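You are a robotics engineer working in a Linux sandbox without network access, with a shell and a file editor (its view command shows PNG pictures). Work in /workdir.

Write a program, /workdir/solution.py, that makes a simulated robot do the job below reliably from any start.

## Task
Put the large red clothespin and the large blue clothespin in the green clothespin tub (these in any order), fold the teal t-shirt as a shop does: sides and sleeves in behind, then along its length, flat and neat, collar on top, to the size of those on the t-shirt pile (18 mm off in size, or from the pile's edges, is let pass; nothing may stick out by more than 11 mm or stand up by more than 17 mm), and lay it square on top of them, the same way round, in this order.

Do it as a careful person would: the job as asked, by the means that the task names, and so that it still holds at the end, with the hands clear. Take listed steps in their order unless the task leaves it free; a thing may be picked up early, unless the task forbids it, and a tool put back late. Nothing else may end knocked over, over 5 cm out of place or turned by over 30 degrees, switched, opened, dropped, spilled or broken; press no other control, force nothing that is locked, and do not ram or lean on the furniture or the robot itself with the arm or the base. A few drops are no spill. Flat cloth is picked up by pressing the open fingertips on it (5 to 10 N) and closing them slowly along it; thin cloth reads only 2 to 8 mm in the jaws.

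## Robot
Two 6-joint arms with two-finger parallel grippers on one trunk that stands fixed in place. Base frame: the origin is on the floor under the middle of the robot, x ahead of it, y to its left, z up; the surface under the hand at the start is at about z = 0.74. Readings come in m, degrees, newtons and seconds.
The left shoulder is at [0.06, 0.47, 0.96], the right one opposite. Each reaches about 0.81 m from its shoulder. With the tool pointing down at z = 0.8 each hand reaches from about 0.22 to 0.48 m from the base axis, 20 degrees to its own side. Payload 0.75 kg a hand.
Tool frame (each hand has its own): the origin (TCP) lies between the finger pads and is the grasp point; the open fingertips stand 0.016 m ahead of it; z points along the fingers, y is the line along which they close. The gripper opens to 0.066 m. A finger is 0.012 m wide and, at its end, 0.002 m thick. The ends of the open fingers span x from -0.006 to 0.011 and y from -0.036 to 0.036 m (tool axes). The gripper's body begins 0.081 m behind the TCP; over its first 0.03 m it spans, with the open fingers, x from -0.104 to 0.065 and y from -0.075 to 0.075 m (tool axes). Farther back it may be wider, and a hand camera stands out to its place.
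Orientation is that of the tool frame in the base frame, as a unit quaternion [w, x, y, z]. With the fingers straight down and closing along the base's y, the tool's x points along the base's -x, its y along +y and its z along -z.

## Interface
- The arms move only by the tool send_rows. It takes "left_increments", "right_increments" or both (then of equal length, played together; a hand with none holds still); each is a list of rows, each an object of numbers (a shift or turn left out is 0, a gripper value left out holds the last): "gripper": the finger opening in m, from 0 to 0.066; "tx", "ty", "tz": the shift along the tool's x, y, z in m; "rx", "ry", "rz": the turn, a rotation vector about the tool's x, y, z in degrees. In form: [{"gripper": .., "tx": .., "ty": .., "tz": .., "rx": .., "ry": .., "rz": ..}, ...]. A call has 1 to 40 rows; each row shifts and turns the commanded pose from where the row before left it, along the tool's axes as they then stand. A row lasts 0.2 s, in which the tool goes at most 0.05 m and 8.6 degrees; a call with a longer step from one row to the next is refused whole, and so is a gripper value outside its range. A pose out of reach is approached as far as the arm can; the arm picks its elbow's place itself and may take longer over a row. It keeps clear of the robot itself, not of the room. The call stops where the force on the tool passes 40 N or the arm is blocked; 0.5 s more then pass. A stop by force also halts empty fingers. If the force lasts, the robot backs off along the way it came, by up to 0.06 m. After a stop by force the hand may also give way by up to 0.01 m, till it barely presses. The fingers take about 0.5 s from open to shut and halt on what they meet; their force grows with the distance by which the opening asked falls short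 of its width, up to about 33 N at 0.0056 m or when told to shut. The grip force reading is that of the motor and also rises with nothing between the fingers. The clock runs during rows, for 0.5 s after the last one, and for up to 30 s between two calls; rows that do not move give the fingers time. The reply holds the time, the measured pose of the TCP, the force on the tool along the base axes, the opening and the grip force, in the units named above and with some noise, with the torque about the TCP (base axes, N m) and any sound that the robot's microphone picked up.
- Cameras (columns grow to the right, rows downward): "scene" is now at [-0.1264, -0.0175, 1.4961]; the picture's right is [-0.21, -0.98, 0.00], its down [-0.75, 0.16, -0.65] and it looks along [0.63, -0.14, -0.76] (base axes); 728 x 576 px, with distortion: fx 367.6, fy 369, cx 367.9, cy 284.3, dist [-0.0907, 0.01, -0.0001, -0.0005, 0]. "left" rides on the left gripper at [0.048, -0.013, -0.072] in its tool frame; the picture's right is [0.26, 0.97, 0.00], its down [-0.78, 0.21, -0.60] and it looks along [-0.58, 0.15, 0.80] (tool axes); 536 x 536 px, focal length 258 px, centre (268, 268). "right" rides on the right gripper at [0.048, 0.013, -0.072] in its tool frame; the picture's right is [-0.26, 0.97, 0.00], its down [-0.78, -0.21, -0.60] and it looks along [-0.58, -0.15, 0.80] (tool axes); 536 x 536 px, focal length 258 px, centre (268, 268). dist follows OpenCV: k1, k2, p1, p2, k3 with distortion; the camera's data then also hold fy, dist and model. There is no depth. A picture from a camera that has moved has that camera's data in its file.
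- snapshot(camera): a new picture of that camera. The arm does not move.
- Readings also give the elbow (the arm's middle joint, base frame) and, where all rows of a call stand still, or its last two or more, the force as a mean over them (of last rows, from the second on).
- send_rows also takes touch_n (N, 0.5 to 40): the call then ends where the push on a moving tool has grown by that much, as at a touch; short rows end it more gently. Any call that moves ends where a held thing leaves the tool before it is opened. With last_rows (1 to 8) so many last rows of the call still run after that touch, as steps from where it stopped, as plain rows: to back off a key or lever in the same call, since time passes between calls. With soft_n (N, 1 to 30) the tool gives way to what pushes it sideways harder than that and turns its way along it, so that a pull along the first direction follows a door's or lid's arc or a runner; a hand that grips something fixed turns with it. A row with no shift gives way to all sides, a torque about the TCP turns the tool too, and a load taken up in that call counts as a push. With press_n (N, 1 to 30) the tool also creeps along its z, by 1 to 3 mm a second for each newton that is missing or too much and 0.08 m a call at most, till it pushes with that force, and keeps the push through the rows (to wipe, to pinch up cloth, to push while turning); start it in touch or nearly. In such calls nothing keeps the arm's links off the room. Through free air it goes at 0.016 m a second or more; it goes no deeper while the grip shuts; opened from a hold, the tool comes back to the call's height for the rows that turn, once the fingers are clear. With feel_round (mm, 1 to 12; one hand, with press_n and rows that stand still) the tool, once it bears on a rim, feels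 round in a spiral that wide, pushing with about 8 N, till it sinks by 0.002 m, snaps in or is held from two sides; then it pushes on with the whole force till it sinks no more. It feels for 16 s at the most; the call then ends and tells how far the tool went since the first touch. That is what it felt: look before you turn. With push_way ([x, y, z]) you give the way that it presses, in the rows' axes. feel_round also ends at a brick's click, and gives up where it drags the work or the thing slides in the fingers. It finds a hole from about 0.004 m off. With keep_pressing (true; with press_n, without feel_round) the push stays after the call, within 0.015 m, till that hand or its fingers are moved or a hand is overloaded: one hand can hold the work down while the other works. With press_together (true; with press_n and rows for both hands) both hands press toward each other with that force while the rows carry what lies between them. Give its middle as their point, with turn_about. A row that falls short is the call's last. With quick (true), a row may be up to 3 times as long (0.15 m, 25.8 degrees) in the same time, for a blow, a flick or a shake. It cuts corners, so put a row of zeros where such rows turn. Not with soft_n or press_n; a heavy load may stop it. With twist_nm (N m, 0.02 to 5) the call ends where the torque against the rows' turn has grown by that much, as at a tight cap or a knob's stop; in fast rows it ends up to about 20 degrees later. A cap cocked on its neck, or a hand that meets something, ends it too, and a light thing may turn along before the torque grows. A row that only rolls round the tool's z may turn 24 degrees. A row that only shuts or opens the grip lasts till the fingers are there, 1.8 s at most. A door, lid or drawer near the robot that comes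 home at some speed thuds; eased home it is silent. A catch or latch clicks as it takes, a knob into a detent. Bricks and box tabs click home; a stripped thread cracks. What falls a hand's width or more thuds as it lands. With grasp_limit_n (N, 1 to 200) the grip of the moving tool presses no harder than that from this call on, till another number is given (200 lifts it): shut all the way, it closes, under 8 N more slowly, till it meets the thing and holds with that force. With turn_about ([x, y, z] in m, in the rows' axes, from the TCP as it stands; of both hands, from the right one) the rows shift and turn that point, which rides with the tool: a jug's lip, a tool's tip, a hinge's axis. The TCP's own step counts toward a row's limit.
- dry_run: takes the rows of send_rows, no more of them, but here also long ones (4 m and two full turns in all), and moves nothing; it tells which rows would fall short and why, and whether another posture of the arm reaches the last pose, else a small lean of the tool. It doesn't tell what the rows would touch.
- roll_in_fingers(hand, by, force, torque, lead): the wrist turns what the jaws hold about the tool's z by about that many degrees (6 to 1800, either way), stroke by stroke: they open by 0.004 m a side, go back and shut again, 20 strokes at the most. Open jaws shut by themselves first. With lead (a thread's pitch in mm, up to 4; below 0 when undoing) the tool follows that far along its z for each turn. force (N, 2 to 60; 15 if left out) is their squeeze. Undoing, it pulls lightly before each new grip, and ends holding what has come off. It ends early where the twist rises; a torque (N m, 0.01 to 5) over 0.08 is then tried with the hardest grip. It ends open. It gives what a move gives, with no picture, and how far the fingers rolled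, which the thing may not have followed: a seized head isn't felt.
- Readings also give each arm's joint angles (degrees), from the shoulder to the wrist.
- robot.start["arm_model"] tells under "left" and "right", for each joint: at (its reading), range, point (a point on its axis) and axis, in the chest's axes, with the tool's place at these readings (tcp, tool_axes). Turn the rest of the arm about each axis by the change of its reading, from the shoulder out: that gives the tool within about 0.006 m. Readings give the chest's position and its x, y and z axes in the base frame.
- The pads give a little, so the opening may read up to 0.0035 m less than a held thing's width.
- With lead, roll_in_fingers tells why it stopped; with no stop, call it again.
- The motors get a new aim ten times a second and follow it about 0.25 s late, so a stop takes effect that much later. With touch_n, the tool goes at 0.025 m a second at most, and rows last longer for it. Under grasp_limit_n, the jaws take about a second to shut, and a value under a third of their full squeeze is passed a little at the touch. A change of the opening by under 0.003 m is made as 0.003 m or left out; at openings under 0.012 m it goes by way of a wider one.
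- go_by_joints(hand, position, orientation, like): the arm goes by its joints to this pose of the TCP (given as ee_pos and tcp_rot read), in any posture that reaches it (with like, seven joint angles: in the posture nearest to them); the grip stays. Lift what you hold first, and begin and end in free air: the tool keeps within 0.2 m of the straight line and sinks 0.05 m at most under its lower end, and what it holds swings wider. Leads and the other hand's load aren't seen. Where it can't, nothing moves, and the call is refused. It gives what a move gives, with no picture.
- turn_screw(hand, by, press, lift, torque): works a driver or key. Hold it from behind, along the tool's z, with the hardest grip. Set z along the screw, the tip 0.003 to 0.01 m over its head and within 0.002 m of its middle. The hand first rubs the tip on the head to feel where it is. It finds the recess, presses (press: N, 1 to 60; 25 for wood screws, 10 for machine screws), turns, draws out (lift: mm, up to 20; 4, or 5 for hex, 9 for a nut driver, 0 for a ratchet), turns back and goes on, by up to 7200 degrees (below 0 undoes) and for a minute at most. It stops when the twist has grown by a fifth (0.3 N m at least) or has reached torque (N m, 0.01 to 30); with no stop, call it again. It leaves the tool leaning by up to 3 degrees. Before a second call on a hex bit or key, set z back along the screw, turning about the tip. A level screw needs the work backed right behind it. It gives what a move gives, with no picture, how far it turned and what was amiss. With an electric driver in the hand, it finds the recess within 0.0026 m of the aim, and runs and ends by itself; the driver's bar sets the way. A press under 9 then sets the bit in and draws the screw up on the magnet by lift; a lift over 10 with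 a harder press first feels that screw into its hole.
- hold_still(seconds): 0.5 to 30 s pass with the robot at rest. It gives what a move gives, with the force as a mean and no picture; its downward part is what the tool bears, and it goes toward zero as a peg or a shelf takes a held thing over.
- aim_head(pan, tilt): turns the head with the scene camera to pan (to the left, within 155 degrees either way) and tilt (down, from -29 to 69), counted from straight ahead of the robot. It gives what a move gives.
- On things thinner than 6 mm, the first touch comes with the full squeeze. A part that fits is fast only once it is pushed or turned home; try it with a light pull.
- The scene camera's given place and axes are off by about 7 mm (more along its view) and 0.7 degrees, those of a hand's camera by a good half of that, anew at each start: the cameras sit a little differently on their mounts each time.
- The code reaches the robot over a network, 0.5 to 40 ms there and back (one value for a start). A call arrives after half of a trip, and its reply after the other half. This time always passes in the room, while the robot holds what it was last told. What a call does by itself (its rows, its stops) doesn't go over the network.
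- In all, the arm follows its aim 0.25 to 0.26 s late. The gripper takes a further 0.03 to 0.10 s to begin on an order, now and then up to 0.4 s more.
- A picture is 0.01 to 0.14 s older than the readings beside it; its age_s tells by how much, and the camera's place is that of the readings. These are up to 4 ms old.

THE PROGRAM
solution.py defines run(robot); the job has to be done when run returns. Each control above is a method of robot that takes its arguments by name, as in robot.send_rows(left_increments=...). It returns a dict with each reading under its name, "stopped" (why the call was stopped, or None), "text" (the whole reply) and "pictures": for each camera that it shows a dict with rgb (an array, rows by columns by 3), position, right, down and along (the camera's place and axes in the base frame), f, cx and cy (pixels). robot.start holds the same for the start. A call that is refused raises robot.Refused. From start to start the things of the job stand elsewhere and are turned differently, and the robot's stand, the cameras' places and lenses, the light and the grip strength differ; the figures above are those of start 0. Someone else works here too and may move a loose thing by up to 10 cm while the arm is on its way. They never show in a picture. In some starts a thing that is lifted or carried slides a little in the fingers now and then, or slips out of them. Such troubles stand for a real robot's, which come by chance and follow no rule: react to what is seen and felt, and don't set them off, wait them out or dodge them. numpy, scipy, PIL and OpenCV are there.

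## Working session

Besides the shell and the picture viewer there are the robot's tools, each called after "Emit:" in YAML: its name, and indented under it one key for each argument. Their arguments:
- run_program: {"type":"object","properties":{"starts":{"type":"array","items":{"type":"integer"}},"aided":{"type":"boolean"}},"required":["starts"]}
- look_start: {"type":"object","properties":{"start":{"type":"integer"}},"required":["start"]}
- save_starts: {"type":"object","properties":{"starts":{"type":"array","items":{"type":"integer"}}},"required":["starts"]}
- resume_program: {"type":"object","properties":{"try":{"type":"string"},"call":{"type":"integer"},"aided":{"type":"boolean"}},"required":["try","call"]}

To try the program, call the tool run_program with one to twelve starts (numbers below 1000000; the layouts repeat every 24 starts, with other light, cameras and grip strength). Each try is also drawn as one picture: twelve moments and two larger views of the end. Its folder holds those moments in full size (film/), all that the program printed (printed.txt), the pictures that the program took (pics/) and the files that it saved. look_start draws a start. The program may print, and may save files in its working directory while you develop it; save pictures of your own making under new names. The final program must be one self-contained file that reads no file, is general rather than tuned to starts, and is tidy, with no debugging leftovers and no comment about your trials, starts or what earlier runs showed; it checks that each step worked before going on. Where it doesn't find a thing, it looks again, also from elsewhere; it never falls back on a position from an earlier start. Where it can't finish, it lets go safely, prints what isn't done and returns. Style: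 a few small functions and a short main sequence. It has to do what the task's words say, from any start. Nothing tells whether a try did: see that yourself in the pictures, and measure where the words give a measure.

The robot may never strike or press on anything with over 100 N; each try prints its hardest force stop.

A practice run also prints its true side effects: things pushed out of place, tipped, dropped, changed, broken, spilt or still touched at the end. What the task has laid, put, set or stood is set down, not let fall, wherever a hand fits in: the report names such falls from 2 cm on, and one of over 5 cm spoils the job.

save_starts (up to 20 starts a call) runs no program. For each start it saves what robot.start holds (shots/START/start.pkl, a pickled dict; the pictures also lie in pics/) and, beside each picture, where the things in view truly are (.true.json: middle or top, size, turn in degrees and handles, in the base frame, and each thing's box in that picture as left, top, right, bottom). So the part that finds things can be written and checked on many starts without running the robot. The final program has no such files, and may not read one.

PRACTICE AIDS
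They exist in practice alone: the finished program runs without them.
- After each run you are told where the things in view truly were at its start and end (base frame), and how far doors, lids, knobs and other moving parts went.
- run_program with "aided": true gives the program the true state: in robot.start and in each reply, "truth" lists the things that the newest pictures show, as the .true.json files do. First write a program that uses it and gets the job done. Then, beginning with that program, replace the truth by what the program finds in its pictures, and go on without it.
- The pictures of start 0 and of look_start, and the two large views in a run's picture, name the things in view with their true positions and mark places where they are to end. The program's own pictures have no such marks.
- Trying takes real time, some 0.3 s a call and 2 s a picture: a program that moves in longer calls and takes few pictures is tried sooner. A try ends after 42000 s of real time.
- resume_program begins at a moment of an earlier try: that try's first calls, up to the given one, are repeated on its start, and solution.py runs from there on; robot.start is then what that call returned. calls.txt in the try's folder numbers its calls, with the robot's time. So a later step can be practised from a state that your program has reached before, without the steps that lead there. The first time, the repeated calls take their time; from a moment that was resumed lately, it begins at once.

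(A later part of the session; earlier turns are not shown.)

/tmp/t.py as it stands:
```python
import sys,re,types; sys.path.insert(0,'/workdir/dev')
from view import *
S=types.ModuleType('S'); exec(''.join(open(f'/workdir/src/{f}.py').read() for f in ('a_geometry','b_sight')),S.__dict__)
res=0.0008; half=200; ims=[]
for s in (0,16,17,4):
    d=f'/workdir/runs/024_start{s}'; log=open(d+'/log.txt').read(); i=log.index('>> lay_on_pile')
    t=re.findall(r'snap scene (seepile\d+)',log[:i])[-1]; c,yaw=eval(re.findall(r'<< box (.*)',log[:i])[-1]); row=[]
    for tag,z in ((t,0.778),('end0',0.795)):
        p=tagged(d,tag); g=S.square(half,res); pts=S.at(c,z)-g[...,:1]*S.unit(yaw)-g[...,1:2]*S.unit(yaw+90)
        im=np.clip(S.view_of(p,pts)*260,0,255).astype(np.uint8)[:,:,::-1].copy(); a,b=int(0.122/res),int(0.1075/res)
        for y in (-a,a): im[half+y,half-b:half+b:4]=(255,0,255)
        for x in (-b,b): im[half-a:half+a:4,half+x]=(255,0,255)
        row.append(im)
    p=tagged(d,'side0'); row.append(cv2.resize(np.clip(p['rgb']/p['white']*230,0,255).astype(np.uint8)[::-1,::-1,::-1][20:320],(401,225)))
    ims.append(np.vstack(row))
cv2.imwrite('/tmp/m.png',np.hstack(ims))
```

```bash
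cd /workdir && cat src/d_shirt.py
```

```text
# ---------------------------------------------------------------- pinching cloth

def on_cloth(hand, point, yaw=None):
    """The fingertips on a point of the table, leaning if they can so that both touch it."""
    way = radial(hand, point)
    if yaw is not None and abs(near_angle(yaw, way) - way) < 40:
        way = near_angle(yaw, way)
    pose = reach(hand, point + UP * (TABLE + 0.012), yaw, toward=way)
    return shifted(pose, point + UP * TABLE - tips(pose))


def sunk(poses, opening, depth):
    """The poses with their lower fingertips this far below what they stand on."""
    return {h: landed(pose, opening, tips(pose)[2] - depth) for h, pose in poses.items()}


def hover(arms, poses, opening):
    """Holds the open hands just over the cloth and corrects their poses for what the arms lag."""
    low = sunk(poses, opening, 0)
    arms.play(leg(raised(low, 0.075), opening), leg(raised(low, 0.027)))
    return {h: shifted(pose, (arms.aim[h] - arms.pose(h))[:3] * [0.6, 0.6, 0.8]) for h, pose in poses.items()}


def nip(arms, poses, opening, least):
    """Presses the open fingertips on the cloth and closes them slowly along it, harder where they catch too little."""
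    hands = list(poses)
    for press in (0.012, 0.018, 0.025):
        arms.play(leg(sunk(poses, opening, -0.015), opening), leg(sunk(poses, opening, press - 0.003), step=0.015),
                  leg(sunk(poses, 0.014, press + 0.003), 0.014, rows=3), leg(sunk(poses, 0, press), 0.0))
        poses = {h: pose for h, pose in poses.items() if arms.width(h) < least}
        if not poses or press > 0.02:
            break
        opening = min(opening + 0.007, 0.066)
        arms.play(leg(sunk(poses, 0, 0), 0.03, rows=2), leg(sunk(poses, opening, -0.03), opening))
    need(all(map(arms.holds, hands)), 'the fingers caught no cloth')


def pinch(arms, scene, points, yaws=None, least=0.0015):
    """Takes the cloth at these points, which each hand looks for again from close by."""
    poses = hover(arms, {h: on_cloth(h, point, yaws and yaws[h]) for h, point in points.items()}, 0.042)
    for hand, point in points.items():
        off = offset(scene, arms.look(hand), point + UP * (TABLE + 0.006), 'teal')
        arms.learn(scene, off)
        poses[hand] = shifted(poses[hand], off)
    nip(arms, poses, 0.042, least)
    return {h: at(tips(pose), 0) for h, pose in poses.items()}


def carry(arms, *legs):
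    arms.play(*legs)
    need(all(map(arms.holds, HANDS)), 'the t-shirt slipped out')


# ---------------------------------------------------------------- laying the shirt out

def lay_toward(arms, site):
    """Lifts the shirt between both hands and lays it down toward the robot."""
    left, right = (at(tips(arms.aim[h]), 0) for h in HANDS)
    span, angle, yaws = apart(left, right), near_angle(heading(left - right), 90, 360), {h: arms.aim[h][3] for h in HANDS}

    def hold(point, z, part=1.0, lean=0):
        turn = (92 - angle) * part
        return leg(pair(point, span, angle + turn, z, {h: yaws[h] + turn / 2 for h in HANDS}, lean), step=0.04)

    carry(arms, hold((left + right) / 2, 0.9, 0.1), hold([0.48, site.y + 0.06], 1.15, 0.55, 20),
          hold([0.68, site.y], 1.2, lean=20), leg(HANDS, rows=2),
          *(hold([site.near + x, site.y], z) for x, z in ((0.36, 1.1), (0.18, 0.91), (0.04, 0.79), (0, 0.768))))
    let_go(arms)


def take_trailing(arms, holder, angle):
    """Draws the shirt out with one hand and takes the tip that trails with the other."""
    trail(arms, holder)
    scene = arms.look()
    outline = cloth(scene)
    pinch(arms, scene, {OTHER[holder]: inward(tip(outline, angle), outline, 0.012)})


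def spread(arms, site, scene, outline, twice):
    """Draws a heap out by a tip, takes the tip that trails and lays the shirt down between the two."""
    first = inward(tip(outline, 85), outline, 0.016)
    if apart(first, SHOULDER['left']) > 0.695:
        pinch(arms, scene, {'right': first})
        carry_on = reach('right', [0.45, 0.08, 0.775], arms.aim['right'][3])
        arms.play(leg(raised({'right': arms.aim['right']}, 0.05)), leg({'right': carry_on}, step=0.03))
        let_go(arms, hands=['right'])
        scene = arms.look()
        outline = cloth(scene)
        first = inward(tip(outline, 85), outline, 0.016)
    pinch(arms, scene, {'left': first}, {'left': heading(first - outline.mean(0)) - 105})
    take_trailing(arms, 'left', -90 if twice else -50)
    if twice:
        arms.play(leg({'left': moved('left', arms.aim['left'], -UP * 0.09)}))
        let_go(arms, hands=['left'])
        take_trailing(arms, 'right', 90)
    lay_toward(arms, site)


def turn_over(arms, site, scene, outline):
    """Lays a shirt that is spread askew down anew, by its far tip and the end that lies farther from it."""
    far = tip(outline, 0)
    end = max(tip(outline, 90), tip(outline, -90), key=lambda point: apart(point, far))
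    points = sorted((inward(point, outline, 0.012) for point in (far, end)), key=lambda point: -point[1])
    pinch(arms, scene, dict(zip(HANDS, points)))
    lay_toward(arms, site)


def lay_by_hem(arms, site, scene, outline, angle):
    """Lets the shirt hang from the hem's corners and lays it down away from the robot."""
    corners = [inward(tip(outline, angle + 180 + aside), outline, 0.008) for aside in (-45, 45)]
    points = pinch(arms, scene, dict(zip(HANDS, sorted(corners, key=lambda point: -point[1]))))
    span, end = apart(*points.values()), min(site.near + 0.39, 0.685)
    way = ((0.47, 1.0, 20), (0.32, 1.27, 35), (0.2, 1.27, 35), (0.2, 1.27, 35), (0.28, 1.16, 25),
           (end - 0.17, 0.91, 20), (end - 0.04, 0.79, 20), (end, 0.765, 20))
    carry(arms, *(leg(pair([x, site.y * (0.7 - x) / 0.5], span, 90, z, lean=lean), rows=2) for x, z, lean in way))
    let_go(arms)


def lay_by_side(arms, site, scene, outline, angle, side):
    """Takes one side by hem and shoulder and lays it nearest to the robot, the collar to the right."""
    corner, angle = side_line(outline, angle, side)
    u, v = unit(angle), unit(angle + 90) * side
    hem = corner - v * 0.016 + u * (ends(outline, corner, angle, -0.022 * side)[0] + 0.016)
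    shoulder = corner - v * 0.027 + u * (ends(outline, corner, angle, -0.022 * side)[1] - 0.014)
    while apart(hem, SHOULDER['left']) > 0.68 and apart(hem, corner) < 0.08:
        hem = hem + u * 0.003
    while shoulder[0] < site.near and apart(shoulder, corner) > 0.33:
        shoulder = shoulder - u * 0.003
    pinch(arms, scene, {'left': hem, 'right': shoulder})
    lay_toward(arms, site)


def fold_lines(outline, angle):
    """The frame of a shirt that lies crosswise, taken from its far edge, and its neck (or None)."""
    corner, angle = side_line(outline, angle, 1)
    origin = corner - unit(angle + 90) * BODY_WIDTH / 2
    return origin, angle, collar(outline, origin, angle)


def next_move(scene, outline, moves):
    """The step and its arguments that bring the shirt nearer to lying flat and crosswise, front up."""
    (angle, misfit), size = hem_angle(outline), area(outline)
    if misfit < 0.008 and abs(angle + 90) < 30 and size > 0.11:
        origin, angle, neck = fold_lines(outline, angle)
        ready = size > 0.145 and neck is not None and abs((neck - origin) @ unit(angle + 90)) < 0.035
        return None if ready and front_rib(scene, neck, angle) > 0.06 else (lay_by_side, angle, 1)
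    if misfit < 0.008 and abs(angle + 180) < 30 and np.ptp(outline @ unit(angle)) > 0.435:
        return lay_by_side, angle, -1
    if misfit < (0.011 if size > 0.085 else 0.008) and abs(near_angle(angle, 0)) < 60:
        return lay_by_hem, angle
    return (turn_over,) if size > 0.075 and np.ptp(outline[:, 1]) > 0.42 else (spread, bool(moves))


def lay_out(arms, site):
    moves = []
    while len(moves) < 16:
        scene = arms.look()
        outline = cloth(scene)
        move = next_move(scene, outline, moves)
        if move is None:
            return scene
        step, *args = (spread, True) if moves[-3:] == [move[0]] * 3 else move
        moves.append(step)
        with suppress(Miss):
            attempt(arms, 1, step, site, scene, outline, *args)
    raise Miss('the t-shirt does not come to lie flat')


# ---------------------------------------------------------------- folding

def take_far_fold(arms, scene):
    """Lifts the shirt at hem and shoulder by the line on which its far side is to fold; returns that line's length."""
    outline = cloth(scene)
    origin, angle, neck = fold_lines(outline, hem_angle(outline)[0])
    u, v = unit(angle), unit(angle + 90)
    at_hem, at_shoulder = FAR_FOLD['left'], FAR_FOLD['right'] + np.clip((neck - origin) @ v, -0.02, 0.02)
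    points = {'left': origin + v * at_hem + u * (ends(outline, origin, angle, at_hem)[0] + 0.014),
              'right': origin + v * at_shoulder + u * (ends(outline, origin, angle, at_shoulder)[1] - 0.017)}
    yaws = {'left': angle, 'right': angle + 180}
    points = pinch(arms, scene, points, yaws, 0.0033)
    span = apart(*points.values()) + 0.014
    carry(arms, leg(pair(sum(points.values()) / 2 - v * 0.04, span, angle + 180, 0.9, yaws), step=0.035))
    return span


def far_fold_at(site, span, x, z, backs=(0, 0), step=0.03):
    """The held line so far beyond the strip's near edge and above the table."""
    u, v = unit(STRIP_ANGLE), unit(STRIP_ANGLE + 90)
    return leg({h: reach(h, at(site.strip, TABLE + z) + u * along + v * (x + FAR_FOLD[h] - 0.19 - back), STRIP_ANGLE + 90 - 90 * SIDE[h])
                for h, along, back in zip(HANDS, (-0.228, span - 0.228), backs)}, step=step)


def lay_in_z(arms, site, span, down, back, backs):
    """Lets the shirt hang from its far fold and lays it down in a Z, so that both sides go in behind."""
    carry(arms, far_fold_at(site, span, 0.15, 0.2, step=0.04), far_fold_at(site, span, *down[0], backs, 0.04), leg(HANDS, rows=2),
          *(far_fold_at(site, span, x, z, backs, 0.027) for x, z in down[1:]),
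          *(far_fold_at(site, span, x, z, step=0.022) for x, z in back))


def fold_sides(arms, site, scene):
    span = take_far_fold(arms, scene)
    lay_in_z(arms, site, span, ((0.205, 0.413), (0.115, 0.358), (0.035, 0.278), (-0.05, 0.198), (-0.035, 0.168)),
             ((0.074, 0.116), (0.13, 0.066), (0.19, 0.028)), (0, 0.016))
    let_go(arms, 0.022)


def edges(outline, origin, angle, stations):
    """How far to the left of a line the outline's right and left edges lie, at these distances along it."""
    return np.array([ends(outline, origin + unit(angle) * along, angle + 90, 0) for along in stations])


def strip_of(scene):
    """Outline, direction and cross-fold middle of the shirt with its sides folded in."""
    outline = cloth(scene, TABLE + 0.008)
    corners, angles = zip(*(side_line(outline, STRIP_ANGLE, side, 0.08, 0.36) for side in (1, -1)))
    origin, angle = np.mean(corners, 0), np.mean(angles)
    length = ((outline - origin) @ unit(angle)).max()
    need(length > SHIRT_LENGTH - 0.03 and np.ptp(outline @ unit(angle + 90)) < PILE_WIDTH + 0.03, 'the sides are not folded in')
    return outline, angle, origin + unit(angle) * (length / 2 - 0.002)


def take_middle(arms, outline, angle, middle):
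    """Pinches all layers of the strip on its cross fold, a hand near each edge."""
    points = {h: at(middle, TABLE) + unit(angle + 90) * (edge - SIDE[h] * INSET) - unit(radial(h, middle)) * 0.005
              for h, edge in zip(('right', 'left'), ends(outline, middle, angle + 90, 0))}
    poses = {h: straddling(h, points[h], angle, 35, 0, (1, 5, 5)) for h in HANDS}
    nip(arms, hover(arms, poses, BITE), BITE, 0.0056)


class Hang:
    """The strip as it hangs folded in half between the hands."""

    def __init__(self, arms, angle, middle):
        v = unit(angle + 90)
        self.asides = {h: (tips(arms.pose(h)) - middle) @ v for h in HANDS}
        self.outs = {h: -SIDE[h] * np.degrees(np.arcsin(rot(arms.aim[h]).apply(UP) @ v)) for h in HANDS}
        self.roll, self.wider = 22, 0.013

    def at(self, point, z, angle, pitch=0, roll=1.0, part=1.0, step=0.03):
        return leg({h: straddling(h, at(point, z) + unit(angle + 90) * (self.asides[h] + SIDE[h] * part * self.wider / 2), angle,
                                  self.outs[h] + roll * self.roll, pitch, (1, 1.2, 3)) for h in HANDS}, step=step)

    def over(self, pile, along, height, pitch, roll=1.0, step=0.022):
        return self.at(pile[0] + unit(pile[1]) * (along - PILE_LENGTH / 2), PILE_TOP + height, pile[1], pitch, roll, step=step)


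def lift_middle(arms, hang, angle, middle, pile):
    turn = pile[1] - angle
    carry(arms, hang.at(middle, 0.82, angle, roll=0, part=0.5, step=0.02),
          hang.at([0.37, middle[1] - 0.03], 0.99, angle + turn * 0.2, 8, 0.1), hang.at([0.41, 0.03], 1.055, angle + turn * 0.55, 15, 0.2),
          hang.at([0.47, -0.06], 1.06, angle + turn * 0.9, 28, 0.6))


def drape(arms, hang, pile):
    """Lets the hanging ends down on the pile's far edge and draws the fold to its near edge."""
    carry(arms, hang.over(pile, 0.252, 0.272, 38, step=0.035), leg(HANDS, rows=2), hang.over(pile, 0.252, 0.24, 36),
          hang.over(pile, 0.235, 0.205, 32), hang.over(pile, 0.17, 0.15, 26), hang.over(pile, 0.1, 0.085, 19, 0.8),
          hang.over(pile, 0.045, 0.04, 15, 0.6), hang.over(pile, 0.014, 0.018, 14, 0.5, 0.015))


def lay_on_pile(arms, strip, pile):
    """Lifts the strip, which folds it in half, and draws it over the pile with the hem's half below."""
    outline, angle, middle = strip
    take_middle(arms, outline, angle, middle)
    hang = Hang(arms, angle, middle)
    lift_middle(arms, hang, angle, middle, pile)
    drape(arms, hang, pile)
    leave_fold(arms)


def leave_fold(arms):
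    arms.play(leg(HANDS, 0.024, rows=3),
              leg({h: moved(h, arms.aim[h], UP * 0.007 - rot(arms.aim[h]).apply(UP) * 0.035) for h in HANDS}, step=0.014))
    park(arms)


# ---------------------------------------------------------------- the pile

def see_pile(arms, colour='orange', z=PILE_TOP):
    arms.play(leg({'right': reach('right', [0.6, -0.6, 1.12], 0)}))
    return cloth(arms.look(), z, colour, GRID[GRID[:, 0, 0] < 0.85][:, GRID[0, :, 1] < 0.05])


def push_pile(arms, pile, goal, lean):
    """Pushes the pile's side with both fingertips, along the arc that ends at the goal."""
    (centre, yaw), turn = pile, goal[1] - pile[1]
    chord = (goal[0] - centre) / np.sinc(turn / 360)
    along, across = chord @ unit(yaw + turn / 2), chord @ unit(yaw + turn / 2 + 90)
    side = np.copysign(1, across)
    lever = np.clip((0.008 * np.radians(turn) - side * PILE_WIDTH / 2 * along) / (side * max(abs(across), 0.01)), -0.06, 0.06)

    def at_side(part, gap, height=0.002):
        now, mean = yaw + turn * part, yaw + turn * part / 2
        point = centre + (unit(mean) * along + unit(mean + 90) * across) * part * np.sinc(part * turn / 360)
        point = point + unit(now) * lever - unit(now + 90) * side * (PILE_WIDTH / 2 + gap)
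        pose = moved('right', pose_at(at(point, 0.76), now + 90 * side, lean, now + 90 * side), toward=now)
        opening = min(0.066, 0.007 / (1e-6 + abs(rot(pose).apply([0, 1, 0])[2])))
        pose = landed(tips_over(pose, point), opening, TABLE + 0.002)
        return leg({'right': moved('right', pose, UP * (height - 0.002))}, opening, 0.02 if height < 0.01 else 0.045)

    arms.play(at_side(0, 0.043, 0.12), at_side(0, 0.043), *(at_side(part, 0.012 - 0.01 * part) for part in np.linspace(0, 1, 8)),
              at_side(1, 0.037), at_side(1, 0.037, 0.12))


def move_pile(arms, pile, goal, covered=False):
    """The pile goes square to the side that is pushed, so a long way is made of two arcs."""
    for _ in range(5):
        way, stage = goal[0] - pile[0], goal
        if abs(way @ unit(pile[1] + 90)) < 0.02:
            break
        if np.linalg.norm(way) > 0.19:
            yaw = np.clip(2 * near_angle(heading(way) - 90, 0) - (pile[1] + goal[1]) / 2, -33, 33)
            stage = pile[0] + unit((pile[1] + yaw) / 2 + 90) * way[1] * 0.55, yaw
        push_pile(arms, pile, stage, 22 if covered else 15)
        pile = box(see_pile(arms, 'teal', PILE_TOP + 0.012) if covered else see_pile(arms))
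    return pile


def fold_onto_pile(arms, site):
    fold_sides(arms, site, lay_out(arms, site))
    strip = strip_of(arms.look())
    home = box(see_pile(arms))
    pile = move_pile(arms, home, (at([max(0.41, site.near + 0.112), strip[0][:, 1].min() - 0.098], 0), 14))
    try:
        attempt(arms, 1, lay_on_pile, strip, pile)
    except Miss:
        move_pile(arms, pile, home)
        raise
    return pile, home


# ---------------------------------------------------------------- the job

class Site:
    """The table's left edge, and the nearest x and the middle y of the room in which the shirt is laid out."""

    def __init__(self, arms):
        front, self.left = table_edges(arms.look())
        self.near = max(0.285, front + 0.028)
        self.strip = at([max(0.4, front + 0.185), min(0.14, self.left - 0.26)], 0)
        self.y = np.clip(see_pile(arms)[:, 1].max() + 0.29, 0, 0.06)
        park(arms, ['right'])


def run(robot):
    arms = Arms(robot)
    todo = ['put the clothespins in the tub', 'fold the t-shirt onto the pile', 'put the pile back', 'put the tub back']
    try:
        robot.aim_head(pan=0, tilt=46)
        park(arms)
        site = Site(arms)
        attempt(arms, 4, stow_pin, site, 'red', -0.014)
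        attempt(arms, 4, stow_pin, site, 'blue', 0.014)
        todo.pop(0)
        tub_home = find(arms, 'green', site)[1][0]
        aside = min(0.43, site.left - 0.08)
        attempt(arms, 3, carry_tub, site, at([0.83 - 0.4 * aside, aside], 0))
        pile, home = attempt(arms, 3, fold_onto_pile, site)
        todo.pop(0)
        move_pile(arms, pile, home, covered=True)
        todo.pop(0)
        attempt(arms, 3, carry_tub, site, tub_home)
    except (Miss, robot.Refused) as trouble:
        put_down(arms)
        print(f'Not done: {"; ".join(todo)} ({trouble})')
```

```bash
cd /workdir && cat dev/hooks.py && cat dev/x.py && cat dev/t.py && cat dev/fake.py && cat dev/b.sh && cat dev/pk.py dev/view.py
```

```text
# ================================================================ development hooks
import sys, time
LAYOUT = {(0.553, 0.215): 0, (0.531, 0.215): 1, (0.615, 0.159): 2, (0.46, 0.087): 3, (0.554, 0.218): 4, (0.544, 0.256): 5, (0.586, 0.096): 6, (0.534, 0.153): 7, (0.541, 0.194): 8, (0.449, 0.037): 9, (0.465, 0.265): 10, (0.522, 0.044): 11, (0.604, 0.17): 12, (0.545, 0.276): 13, (0.592, 0.271): 14, (0.564, 0.336): 15, (0.532, 0.129): 16, (0.576, 0.312): 17, (0.461, 0.0): 18, (0.631, 0.127): 19, (0.571, 0.119): 20, (0.639, 0.137): 21, (0.577, 0.123): 22, (0.463, 0.253): 23}
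DEV = type('Dev', (), dict(n=0, t0=time.time(), truth=None, tags={}, arms=None, layout=None))

def log(*a):
    with open('log.txt', 'a') as f: f.write(' '.join(str(np.round(x, 3)) if isinstance(x, (np.ndarray, float)) else str(x) for x in a) + '\n')

class Spy:
    def __init__(s, robot): s.robot, s.start, s.Refused = robot, robot.start, robot.Refused
    def __getattr__(s, name):
        def call(**kw):
            r = getattr(s.robot, name)(**kw); DEV.n += 1
            for t in r.get('truth', []):
                if 'teal' in t['name']: DEV.truth = t
            if name == 'send_rows':
                A = DEV.arms; A.reading = r
                for h in HANDS:
                    if h + '_increments' in kw:
                        p = A.pose(h)
                        log(f"#{DEV.n} t={r['t']} r={time.time()-DEV.t0:.0f} {h[0]} {np.round(p[:3],3)} {np.round(p[3:]).astype(int)} err={np.round((p-A.aim[h])[:3]*1000).astype(int)} F={r[h+'_wrist_force']} w={A.width(h)}")
                x = ' | '.join(l for l in r['text'].split('\n') if not l.startswith(('left_', 'right_', 'chest', 'head', 'stops so far', 'left joints', 'right joints', 't:')))
                if x: log('   !!', x[:220])
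            return r
        return call

_look, _init = Arms.look, Arms.__init__
def _new_init(s, robot):
    DEV.arms = s; _init(s, robot)
def _new_look(s, camera='scene', tag=None):
    pic = _look(s, camera)
    if tag is None:
        f = sys._getframe(1)
        while f.f_code.co_name in ('hover', 'pinch', 'wrapped'): f = f.f_back
        name = f.f_code.co_name.replace('_', '') + ('' if camera == 'scene' else camera[0].upper())
        DEV.tags[name] = DEV.tags.get(name, -1) + 1; tag = f'{name}{DEV.tags[name]}'
    t = DEV.truth
    log(f"#{DEV.n} snap {camera} {tag}", *([f"own={t['own_corners']} neck={t['neck']} open={t['lies_open']} top={t['top_z']}", t.get('corners') if tag.startswith('end') else ''] if t and camera == 'scene' else []), pic['error'] if camera == 'scene' else '')
    np.savez_compressed(f'tag_{tag}.npz', **{k: np.array(v) for k, v in pic.items() if k in ('white', 'rgb', 'position', 'right', 'down', 'along', 'f', 'fy', 'cx', 'cy', 'dist')})
    return pic
Arms.look, Arms.__init__ = _new_look, _new_init

def brief(x):
    if isinstance(x, np.ndarray): return np.round(x, 3).tolist() if x.size < 7 else '[..]'
    if isinstance(x, (float, np.floating)): return round(float(x), 3)
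    if isinstance(x, dict): return 'pic' if 'rgb' in x else {k: brief(v) for k, v in x.items()}
    if isinstance(x, (tuple, list)): return [brief(v) for v in x]
    if isinstance(x, Arms): return 'A'
    if hasattr(x, '__name__'): return x.__name__
    return brief(vars(x)) if hasattr(x, '__dict__') else x

def trace(name, enter=True):
    f = globals()[name]
    def wrapped(*a, **k):
        if enter: log('>>', name, brief(a[1:]))
        try: r = f(*a, **k)
        except Miss as m:
            log('MISS', name, m); raise
        if r is not None or not enter: log('<<', name, brief(r))
        return r
    wrapped.__name__ = name; globals()[name] = wrapped

def start_tracing():
    for n in 'stow_pin carry_tub spread turn_over lay_by_hem lay_by_side fold_sides take_middle lay_on_pile push_pile put_down pinch'.split(): trace(n)
    for n in 'locate in_tub offset hem_angle fold_lines front_rib box strip_of table_edges'.split(): trace(n, False)

_run = run
def run(robot):
    T = {t['name']: t for t in robot.start.get('truth', [])}
    if 'peg tub' in T: DEV.layout = LAYOUT.get(tuple(T['peg tub']['top'][:2]))
    if 'experiment' in globals(): experiment()
    start_tracing()
    _run(Spy(robot))

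def experiment():
    global INSET, BITE, lay_on_pile, attempt, fold_sides
    L = DEV.layout; k = {0: 0, 1: 1, 3: 2, 4: 3, 5: 4, 6: 5, 23: 6, 10: 7, 15: 8, 16: 9, 17: 10, 7: 11}.get(L, 0)
    INSET, BITE = (0.036, 0.028, 0.044)[k % 3], (0.05, 0.06)[k // 3 % 2]
    log('VARIANT', INSET, BITE)
    LOW = ((0.074, 0.116), (0.13, 0.066), (0.19, 0.028)); ARC = ((0.08, 0.18), (0.14, 0.135), (0.18, 0.07), (0.19, 0.028))
    Z = dict(old=(((0.205, 0.413), (0.115, 0.358), (0.035, 0.278), (-0.05, 0.198), (-0.035, 0.168)), LOW),
             arc=(((0.205, 0.413), (0.115, 0.358), (0.035, 0.278), (-0.02, 0.215), (0.0, 0.2)), ARC),
             near=(((0.165, 0.413), (0.075, 0.358), (-0.005, 0.278), (-0.06, 0.215), (-0.04, 0.18)), LOW),
             nearc=(((0.165, 0.413), (0.075, 0.358), (-0.005, 0.278), (-0.03, 0.22), (-0.01, 0.2)), ARC))
    def widths(arms, site, tag):
        e = edges(cloth(arms.look('scene', tag), TABLE + 0.008), site.strip, STRIP_ANGLE, (-0.222, -0.19, -0.12, -0.04, 0.04, 0.12, 0.17))
        log('EDGES', tag, 'near', (e[:, 0] * 1000).astype(int), 'far', (e[:, 1] * 1000).astype(int))
        return e
    def fold_sides(arms, site, scene):
        span = take_far_fold(arms, scene); score = {}
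        names = [['old', 'arc', 'near'], ['arc', 'nearc', 'old'], ['near', 'old', 'nearc']][k % 3]
        for i, name in enumerate(names):
            lay_in_z(arms, site, span, *Z[name], (0, 0.016))
            e = widths(arms, site, f'z{name}')
            score[name] = abs(e[:, 0] + 0.103).mean() + 0.5 * abs(e[:, 0] + 0.103).max()
            if i == 0:
                carry(arms, far_fold_at(site, span, 0.22, 0.028, step=0.012)); widths(arms, site, 'zpull')
        best = min(score, key=score.get); log('BEST', best, score)
        if best != name: lay_in_z(arms, site, span, *Z[best], (0, 0.016)); widths(arms, site, 'zbest')
        let_go(arms, 0.022); widths(arms, site, 'zfree')
    def packet(arms, pile, tag):
        o = cloth(arms.look('scene', tag), PILE_TOP + 0.014)
        e = edges(o, pile[0], pile[1], (-0.1, -0.05, 0, 0.05, 0.085)); f = edges(o, pile[0], pile[1] - 90, (-0.08, -0.055, 0, 0.055, 0.08))
        log('PACKET', tag, 'R', (e[:, 0] * 1000).astype(int), 'L', (e[:, 1] * 1000).astype(int), 'near', (f[:, 0] * 1000).astype(int), 'far', (f[:, 1] * 1000).astype(int))
    def lay_on_pile(arms, strip, pile):
        outline, angle, middle = strip
        take_middle(arms, outline, angle, middle)
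        hang = Hang(arms, angle, middle)
        log('HANG', brief(hang), 'du', [round((tips(arms.pose(h)) - middle) @ unit(angle), 3) for h in HANDS])
        lift_middle(arms, hang, angle, middle, pile)
        tries = [(8, 0.013), (38, 0.013), (22, 0.004), (22, 0.022)]
        for i, (hang.roll, hang.wider) in enumerate([(22, 0.013)] + tries[k % 4:] + tries[:k % 4] + [(22, 0.013)]):
            if i: carry(arms, hang.over(pile, 0.11, 0.15, 20, 0.8, 0.04))
            drape(arms, hang, pile)
            packet(arms, pile, f'm{hang.roll}_{round(hang.wider * 1000)}' + 'b' * (i == 5))
        leave_fold(arms); packet(arms, pile, 'end0')
        c, yaw = pile
        with suppress(Miss):
            p = pose_at(at(c + unit(yaw + 90) * 0.23, 0.778), yaw - 90, 25, yaw - 90)
            arms.play(leg({'left': moved('left', p, UP * 0.1)}, 0.066), leg({'left': moved('left', p)}))
            arms.look('left', 'side0')
            park(arms, ['left'])
    _attempt = attempt
    def attempt(arms, tries, step, *args):
        return _attempt(arms, 1 if step.__name__ == 'fold_onto_pile' else tries, step, *args)
"""Dry run of the shirt stages with made-up pictures: python3 dev/t.py [layout ...]"""
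import sys,glob,os; sys.path[:0]=['/workdir','/workdir/dev']
from fake import *
from view import tagged
import solution as S, cv2
os.makedirs('/tmp/dry',exist_ok=True); os.chdir('/tmp/dry'); open('log.txt','w').close()
S.offset=lambda *a: np.zeros(3)
real=lambda t,s=0: tagged(f'/workdir/runs/020_start{s}',t)
base=real('flat')
def synth(poly,pile=None,Y=0):
    p=dict(base); im=np.zeros_like(p['rgb']); im[:]=p['white'].astype(np.uint8)
    if pile is not None:
        q=np.array([pile+S.unit(Y)[:2]*a*0.114+S.unit(Y+90)[:2]*b*0.104 for a,b in ((1,1),(1,-1),(-1,-1),(-1,1))])
        cv2.fillPoly(im,[(S.project(p,np.c_[q,np.full(4,0.78)])*16).astype(np.int32)],(225,115,50),shift=4)
    uv=S.project(p,np.c_[poly,np.full(len(poly),0.745)]); cv2.fillPoly(im,[(uv*16).astype(np.int32)],(70,150,150),shift=4)
    p['rgb']=im; return p
half=[(0,0.172),(0.26,0.172),(0.255,0.2),(0.36,0.25),(0.415,0.165),(0.447,0.1075),(0.48,0.055),(0.466,0.02)]
sh=np.array(half+[(u,-v) for u,v in half[::-1]])
def place(uv,o,a): return np.array(o)+uv[:,:1]*S.unit(a)[:2]+uv[:,1:]*S.unit(a+90)[:2]
X=float(os.environ.get('X',0.4))
def script():
    strip=lambda: place(np.c_[sh[:,0]-0.238,sh[:,1].clip(-0.103,0.103)],[X,0.14],S.STRIP_ANGLE)
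    pk=np.c_[np.maximum(sh[:,0],0.238)-0.36,np.clip(sh[:,1],-0.1075,0.1075)]
    return dict(layout=[real('heap'),real('lay1'),real('flat'),real('R')], spread=[synth(np.array([[0.38,0.38],[0.33,0.1],[0.36,-0.02],[0.42,0.0],[0.5,-0.02],[0.5,0.1]]))],
      foldontopile=[synth(strip())], seepile=[synth(strip(),[0.48,-0.52],0)]*2+[synth(strip(),[0.45,-0.35],18),synth(strip(),[max(0.415,X-0.045),-0.205],14)]+[synth(place(pk,[0.48,-0.52],0))]*3, widths=[synth(strip())]*9, packet=[synth(place(pk,[0.415,-0.2],14))]*9, init=[real('start')])
class F(Fake):
    def snapshot(s,camera):
        f=sys._getframe(1)
        while f.f_code.co_name in ('call','look','_new_look','wrapped'): f=f.f_back
        q=s.pics.get(f.f_code.co_name.replace('_',''),[]) if camera=='scene' else []
        return {'pictures':{camera:q.pop(0) if q else base}}
    def send_rows(s,**k):
        k0=k; n=max(len(v) for v in k.values())
        for i in range(n):
            r=Fake.send_rows(s,**{a:v[i:i+1] for a,v in k.items()}); r['t']=round(r['t']-0.5*(i<n-1),1)
            P=[]
            for h in S.HANDS:
                R=Rot.from_quat(np.roll(r[h+'_tcp_rot'],-1)); P.append(r[h+'_ee_pos']+R.apply(BODY))
            d=S.cKDTree(P[0]).query(P[1])[0].min()
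            if d<0.02: print('CLOSE',round(d,3),r['t'],np.round(r['left_ee_pos'],3))
        for h in S.HANDS:
            if r[h+'_grip_width']==0.004: r[h+'_grip_width']=0.007
        return r
BODY=np.array([[x,y,z] for x in np.linspace(-0.104,0.065,18) for y in np.linspace(-0.075,0.075,7) for z in (-0.081,-0.111) if abs(y)<0.03 or abs(x)<0.035])
S.stow_pin=S.carry_tub=lambda *a: None
S.find=lambda *a: (None,(np.zeros(3),0))
for N in [int(a) for a in sys.argv[1:]] or [0]:
    R=F(N,{}); 
    if hasattr(S,'experiment'):
        S.DEV.layout=N; S.experiment(); del S.experiment
    R.pics=script(); R.start['pictures']['scene']=base; S.run(R); print(N,R.r['t'])
"""Run solution.py against a kinematic stand-in that replays given pictures."""
import sys, pickle, json, os, numpy as np
sys.path.insert(0,'/workdir/dev'); from cam import load
from scipy.spatial.transform import Rotation as Rot
class Fake:
    class Refused(Exception): pass
    def __init__(s,n,pics):
        s.start=pickle.load(open(f'/workdir/shots/{n}/start.pkl','rb')); s.truth=json.load(open(f'/workdir/shots/{n}/pics/000_scene.true.json'))['things']
        s.start['truth']=s.truth; s.r=dict(s.start); s.pics=pics; s.rows=0; s.tag=None
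    def aim_head(s,**k): return s.r
    def send_rows(s,**k):
        s.r=dict(s.r); s.r['stopped']=None; s.r['text']=''
        for h in ('left','right'):
            rows=k.get(h+'_increments',[]); assert len(rows)<=40
            p=np.array(s.r[h+'_ee_pos'],float); R=Rot.from_quat(np.roll(s.r[h+'_tcp_rot'],-1))
            for row in rows:
                t=[row.get(a,0) for a in ('tx','ty','tz')]; w=[row.get(a,0) for a in ('rx','ry','rz')]
                assert np.linalg.norm(t)<=0.05 and np.linalg.norm(w)<=8.6,(t,w)
                p=p+R.apply(t); R=R*Rot.from_rotvec(w,degrees=True)
                if 'gripper' in row: assert 0<=row['gripper']<=0.066; s.r[h+'_grip_width']=max(row['gripper'],0.004)
                sh=np.array([0.06,0.47 if h=='left' else -0.47,0.96]); d=np.linalg.norm(p-R.apply([0,0,0.2])-sh)
                if d>0.596: print('FAR',h,np.round(p,3),round(d,3))
                w=p-R.apply([0,0,0.2])-sh; yw=np.degrees(np.arctan2(w[1],w[0])); el=np.degrees(np.arcsin(w[2]/d)-np.arccos(min((d*d-0.0035)/(0.6*d),1)))
                F=Rot.from_euler('ZY',[yw,-(90+el)],degrees=True)*Rot.from_matrix(np.diag([-1.,1,-1])); q=(F.inv()*R).as_euler('ZYZ',degrees=True)
                if abs(q[0])>135 or q[1]<12 or q[1]>122 or abs(q[2])>171: print('WRIST',h,np.round(p,3),np.round(q),'t',s.r['t'])
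                body=p+R.apply([[x,y,-0.081] for x in (-0.104,0.065) for y in (-0.075,0.075)])
                if body[:,2].min()<0.742: print('LOW',h,np.round(p,3),round(body[:,2].min(),3))
                if ((body[:,0]<0.17)&(body[:,2]<0.835)).any(): print('PLATE',h,np.round(p,3))
            s.r[h+'_ee_pos']=list(p); s.r[h+'_tcp_rot']=list(np.roll(R.as_quat(),1))
        s.rows+=max(len(v) for a,v in k.items() if a.endswith('increments')); s.r['t']=round(s.r['t']+0.5+0.2*max(len(v) for a,v in k.items() if a.endswith('increments')),1)
        return s.r
    def snapshot(s,camera):
        tag=sys._getframe(2).f_locals.get('tag')
        p,tr=s.pics(camera,tag)
        return {'pictures':{camera:p},'truth':tr or s.truth}
#!/bin/sh
cd /workdir && python3 dev/mk.py src/a_geometry.py src/b_sight.py src/c_arms.py src/d_shirt.py dev/hooks.py "$@" && python3 -c "import solution"
"""pk.py run starts tags: packets in the pile's frame (last seen pile pose before the lay)"""
import sys,re; sys.path.insert(0,'/workdir/dev')
from view import *
import types
S=types.ModuleType('S'); exec(''.join(open(f'/workdir/src/{f}.py').read() for f in ('a_geometry','b_sight')),S.__dict__)
run=sys.argv[1]; starts=sys.argv[2].split(','); tags=sys.argv[3].split(','); res=float(os.environ.get('RES',0.0014)); half=int(0.165/res)
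if starts==['all']: starts=sorted([d.split('start')[-1] for d in glob.glob(f'/workdir/runs/{run}_start*')],key=int)
ims=[]
for s in starts:
    d=f'/workdir/runs/{run}_start{s}'; log=open(d+'/log.txt').read()
    if '>> lay_on_pile' not in log: continue
    for t in tags:
        p=tagged(d,t); im=np.zeros((2*half+1,2*half+1,3),np.uint8)
        if p is not None:
            i=log.index(f'snap scene {t} '); c,yaw=eval(re.findall(r'<< box (.*)',log[:i])[-1]); m=re.search(r'top=(\S+)',log[i:log.index('\n',i)])
            g=S.square(half,res); pts=S.at(c,0.795)-g[...,:1]*S.unit(yaw)-g[...,1:2]*S.unit(yaw+90)
            im=np.clip(S.view_of(p,pts)*250,0,255).astype(np.uint8)[:,:,::-1].copy()
            a,b=int(0.122/res),int(0.1075/res)
            for y in (-a,a): im[half+y,half-b:half+b:4]=(255,0,255)
            for x in (-b,b): im[half-a:half+a:4,half+x]=(255,0,255)
            cv2.putText(im,f'{s} {t} {m and m[1]}',(2,13),0,0.45,(0,0,200),1,cv2.LINE_AA)
        ims.append(im)
cols=int(os.environ.get('COLS',0)) or len(tags)
while len(ims)%cols: ims.append(np.zeros_like(ims[0]))
cv2.imwrite('/tmp/m.png',np.vstack([np.hstack(ims[k:k+cols]) for k in range(0,len(ims),cols)]))
"""view.py run starts tags [x0 x1 y0 y1 res z]: top views of tagged pictures, one row a start"""
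import sys, glob, os; sys.path.insert(0,'/workdir/dev')
from cam import *
def tagged(d,t):
    f=f'{d}/tag_{t}.npz'
    if not os.path.exists(f): return None
    return {k:(v if v.ndim else float(v)) for k,v in np.load(f).items()}
def panel(d,t,box):
    x0,x1,y0,y1,res,z=box; raw=t.startswith('@'); p=tagged(d,t.lstrip('@'))
    H,W=len(np.arange(x1,x0,-res)),len(np.arange(y1,y0,-res))
    if p is None: return np.zeros((H,W,3),np.uint8)
    if raw:
        im=p['rgb']
        if im.shape[1]>600: im=im[20:450,150:650]
        im=cv2.resize(im,(W,H),interpolation=cv2.INTER_AREA)
    else:
        im=ortho(p,z,x0,x1,y0,y1,res)
        for x in np.arange(-1,1.01,0.1):
            r=int(round((x1-x)/res)); c=int(round((y1-x)/res))
            if 0<=r<H: im[r,::6]=(255,0,255)
            if 0<=c<W: im[::6,c]=(255,0,255)
    im=im.copy(); cv2.putText(im,d.split('start')[-1]+' '+t,(3,13),0,0.45,(0,0,0),1,cv2.LINE_AA)
    return im[:,:,::-1]
if __name__=='__main__':
    run=sys.argv[1]; starts=sys.argv[2].split(','); tags=sys.argv[3].split(',')
    box=[0.2,0.8,-0.33,0.33,0.0025,0.745]; cols=int(os.environ.get('COLS',0))
    for k,v in enumerate(sys.argv[4:]): box[k]=float(v)
    if starts==['all']: starts=sorted([d.split('start')[-1] for d in glob.glob(f'/workdir/runs/{run}_start*')],key=int)
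    ims=[panel(f'/workdir/runs/{run}_start{s}',t,box) for s in starts for t in tags]
    cols=cols or len(tags)
    while len(ims)%cols: ims.append(np.zeros_like(ims[0]))
    cv2.imwrite('/tmp/m.png',np.vstack([np.hstack(ims[k:k+cols]) for k in range(0,len(ims),cols)]))
```

```bash
cd /workdir && ls model && cat model/mh.py && cat model/zl.py | head -80; ls runs | tail -14
```

```text
cloth.py
cloth1.py
hands.py
jit.py
mh.py
strip0.npy
strip1.npy
strip2.npy
t1.py
t2.py
t3.py
t4.py
t5.py
t6.py
t7.py
zl.py
"""M-hang in a plain frame: strip along +x, hem at x = 0.3, middle line y = 0."""
from hands import *
S.strain=lambda *a:-1
def hp(h,p,out,pitch=0,twist=0):
    R=Rot.from_euler('xyz',[-SIDE[h]*out,-pitch,twist],degrees=True)*rot(pose_at(p,-90*SIDE[h]))
    q=S.pose_from(h,p-R.apply(S.FINGERTIPS),R); q[3]=S.near_angle(q[3],-90*SIDE[h],360); return q
two=lambda v: dict(zip(HANDS,v if isinstance(v,(tuple,list)) else (v,v)))
BASE=dict(ph=0,half=0.102,inset=0.036,lean=38,bite=0.06,du=0,twist=0,roll=14,wider=0.014,p0=30,p1=30,tilt=0,pause=2,along=0.25,upper=0.247,slack=0,lift=0.015)
def strip(ph,half):
    setup(**PHYS[ph]); f=f'/tmp/strip_{ph}_{half}.npy'
    if os.path.exists(f): put(np.load(f))
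    else: ideal_strip([0.3,0],0,half); advance(40); np.save(f,get())
def grab(A,k):
    o=outline(); m=o[:,0].max()-k['upper']; lo,hi=S.ends(o,at([m,0],0),90,0); I,L,U,W=(two(k[n]) for n in ('inset','lean','du','twist'))
    Ps={h:hp(h,np.array([m+U[h],e,0.74]),L[h],0,W[h]) for h,e in (('right',lo+I['right']),('left',hi-I['left']))}
    A.play(leg({h:S.landed(p,k['bite'],0.8) for h,p in Ps.items()},k['bite'])); S.nip(A,Ps,k['bite'],0.0056)
    return {h:S.tips(A.aim[h]) for h in HANDS},(lo+hi)/2
def fold(A,T,mid,k,shots=None):
    L,R=two(k['lean']),two(k['roll']); x=(T['left'][0]+T['right'][0])/2
    def hold(xx,z,part=1,pitch=0,step=0.03): return leg({h:hp(h,np.array([xx,T[h][1]+SIDE[h]*k['wider']*part/2,0.74+z+SIDE[h]*k['tilt']/2*part]),L[h]+R[h]*part,pitch) for h in HANDS},step=step)
    A.play(hold(x,0.08,0.5,step=0.02),hold(x,0.3,1,k['p0']),leg(HANDS,rows=k['pause']))
    if shots is not None: shots+=[draw(get(),np.array([x,0,0.18]),az,el,(260,260),0.0013,'',A.marks()) for az,el in ((0,40),(90,10))]
    c=np.array([x+0.122-k['along'],mid,0]); pile(c,0); s=k['along']-0.255
    over=lambda al,hh,f,step=0.022: hold(c[0]+al+s*(1-f)-0.122,0.041+hh,1,k['p0']+(k['p1']-k['p0'])*f,step)
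    A.play(over(0.255,0.24,0),over(0.235,0.205-k['slack'],0.1),over(0.17,0.15-k['slack'],0.4),over(0.1,0.085-k['slack'],0.8),over(0.045,0.04,1),over(0.022,k['lift'],1,0.015))
    A.play(leg(HANDS,0.024,rows=3),leg(HANDS,rows=2)); return c
def trial(var,shots=None):
    k={**BASE,**var}; strip(k['ph'],k['half']); A=Model(); T,mid=grab(A,k); c=fold(A,T,mid,k,shots); return c,judge(c)
def show(cases,cols=8,hang=False):
    def job(var):
        ims=[]; c,r=trial(var,ims if hang else None); print(var,js(r),flush=True); return ims+views(c,str(var).replace("'",''))[:1+hang]
    sheet(sum(batch(job,cases),[]),cols)
"""Z-lay in a plain frame: shirt crosswise, collar right; the strip's near edge is meant to end at x = 0.3."""
from hands import *
S.strain=lambda *a:-1
WAYS=dict(
 old=[(0.19,0.426),(0.15,0.40),(0.10,0.37),(0.02,0.29),(-0.065,0.21),(-0.05,0.18),(0.059,0.116),(0.115,0.066),(0.19,0.028)],
 a=[(0.19,0.38),(0.15,0.335),(0.08,0.275),(0.01,0.21),(-0.02,0.17),(0.0,0.15),(0.08,0.11),(0.14,0.06),(0.19,0.028)],
 b=[(0.17,0.38),(0.13,0.335),(0.05,0.275),(-0.01,0.21),(-0.02,0.17),(0.0,0.15),(0.08,0.11),(0.14,0.06),(0.19,0.028)],
 c=[(0.17,0.38),(0.12,0.335),(0.03,0.275),(-0.03,0.22),(-0.03,0.17),(0.0,0.14),(0.08,0.1),(0.14,0.06),(0.19,0.028)])
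def held(ph,**kw):
    setup(**{**PHYS[ph],**kw}); flat([0.42,0.225],-90); A=Model()
    pts={'left':np.array([0.42+0.086,0.225-0.014,0]),'right':np.array([0.42+0.091,0.225-0.445,0])}
    Ps={h:S.tips_over(pose_at(at(p,0.752),-90*SIDE[h]),p) for h,p in pts.items()}
    A.play(leg({h:S.landed(p,0.042,0.8) for h,p in Ps.items()},0.042)); S.nip(A,Ps,0.042)
    A.play(hold(0.17,0.16,step=0.035),hold(0.17,0.41,step=0.04),leg(HANDS,rows=2)); return A
def hold(x,z,dx=0,step=0.03,lean=12,dz=0): return leg({h:pose_at([0.3+x+dx*SIDE[h],SIDE[h]*0.226-0.004,0.74+z+dz*SIDE[h]],-90*SIDE[h],lean,-90*SIDE[h]) for h in HANDS},step=step)
def report():
    x=get(); out=[]
    for u in (0.01,0.1,0.2,0.3,0.4):
        k=np.flatnonzero((abs(UV[:,0]-u)<0.006)); n=k[x[k,0].argmin()]; f=k[x[k,0].argmax()]; out.append((x[n,0]-0.3,UV[n,1],x[f,0]-0.3,UV[f,1]))
    o=(np.array(out).T*1000).astype(int); return f'near {o[0]} v {o[1]} far {o[2]} v {o[3]} top {x[:,2].max()*1000:.0f} tips {(x[CORNERS[:4],0]*1000-300).astype(int)}'
def pics(text): return [draw(get(),[0.4,0,0],0,el,(350,200),0.0015,text) for el in (90,-90)]
023_start6
023_start7
024_start0
024_start1
024_start10
024_start15
024_start16
024_start17
024_start23
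024_start3
024_start4
024_start5
024_start6
024_start7
```

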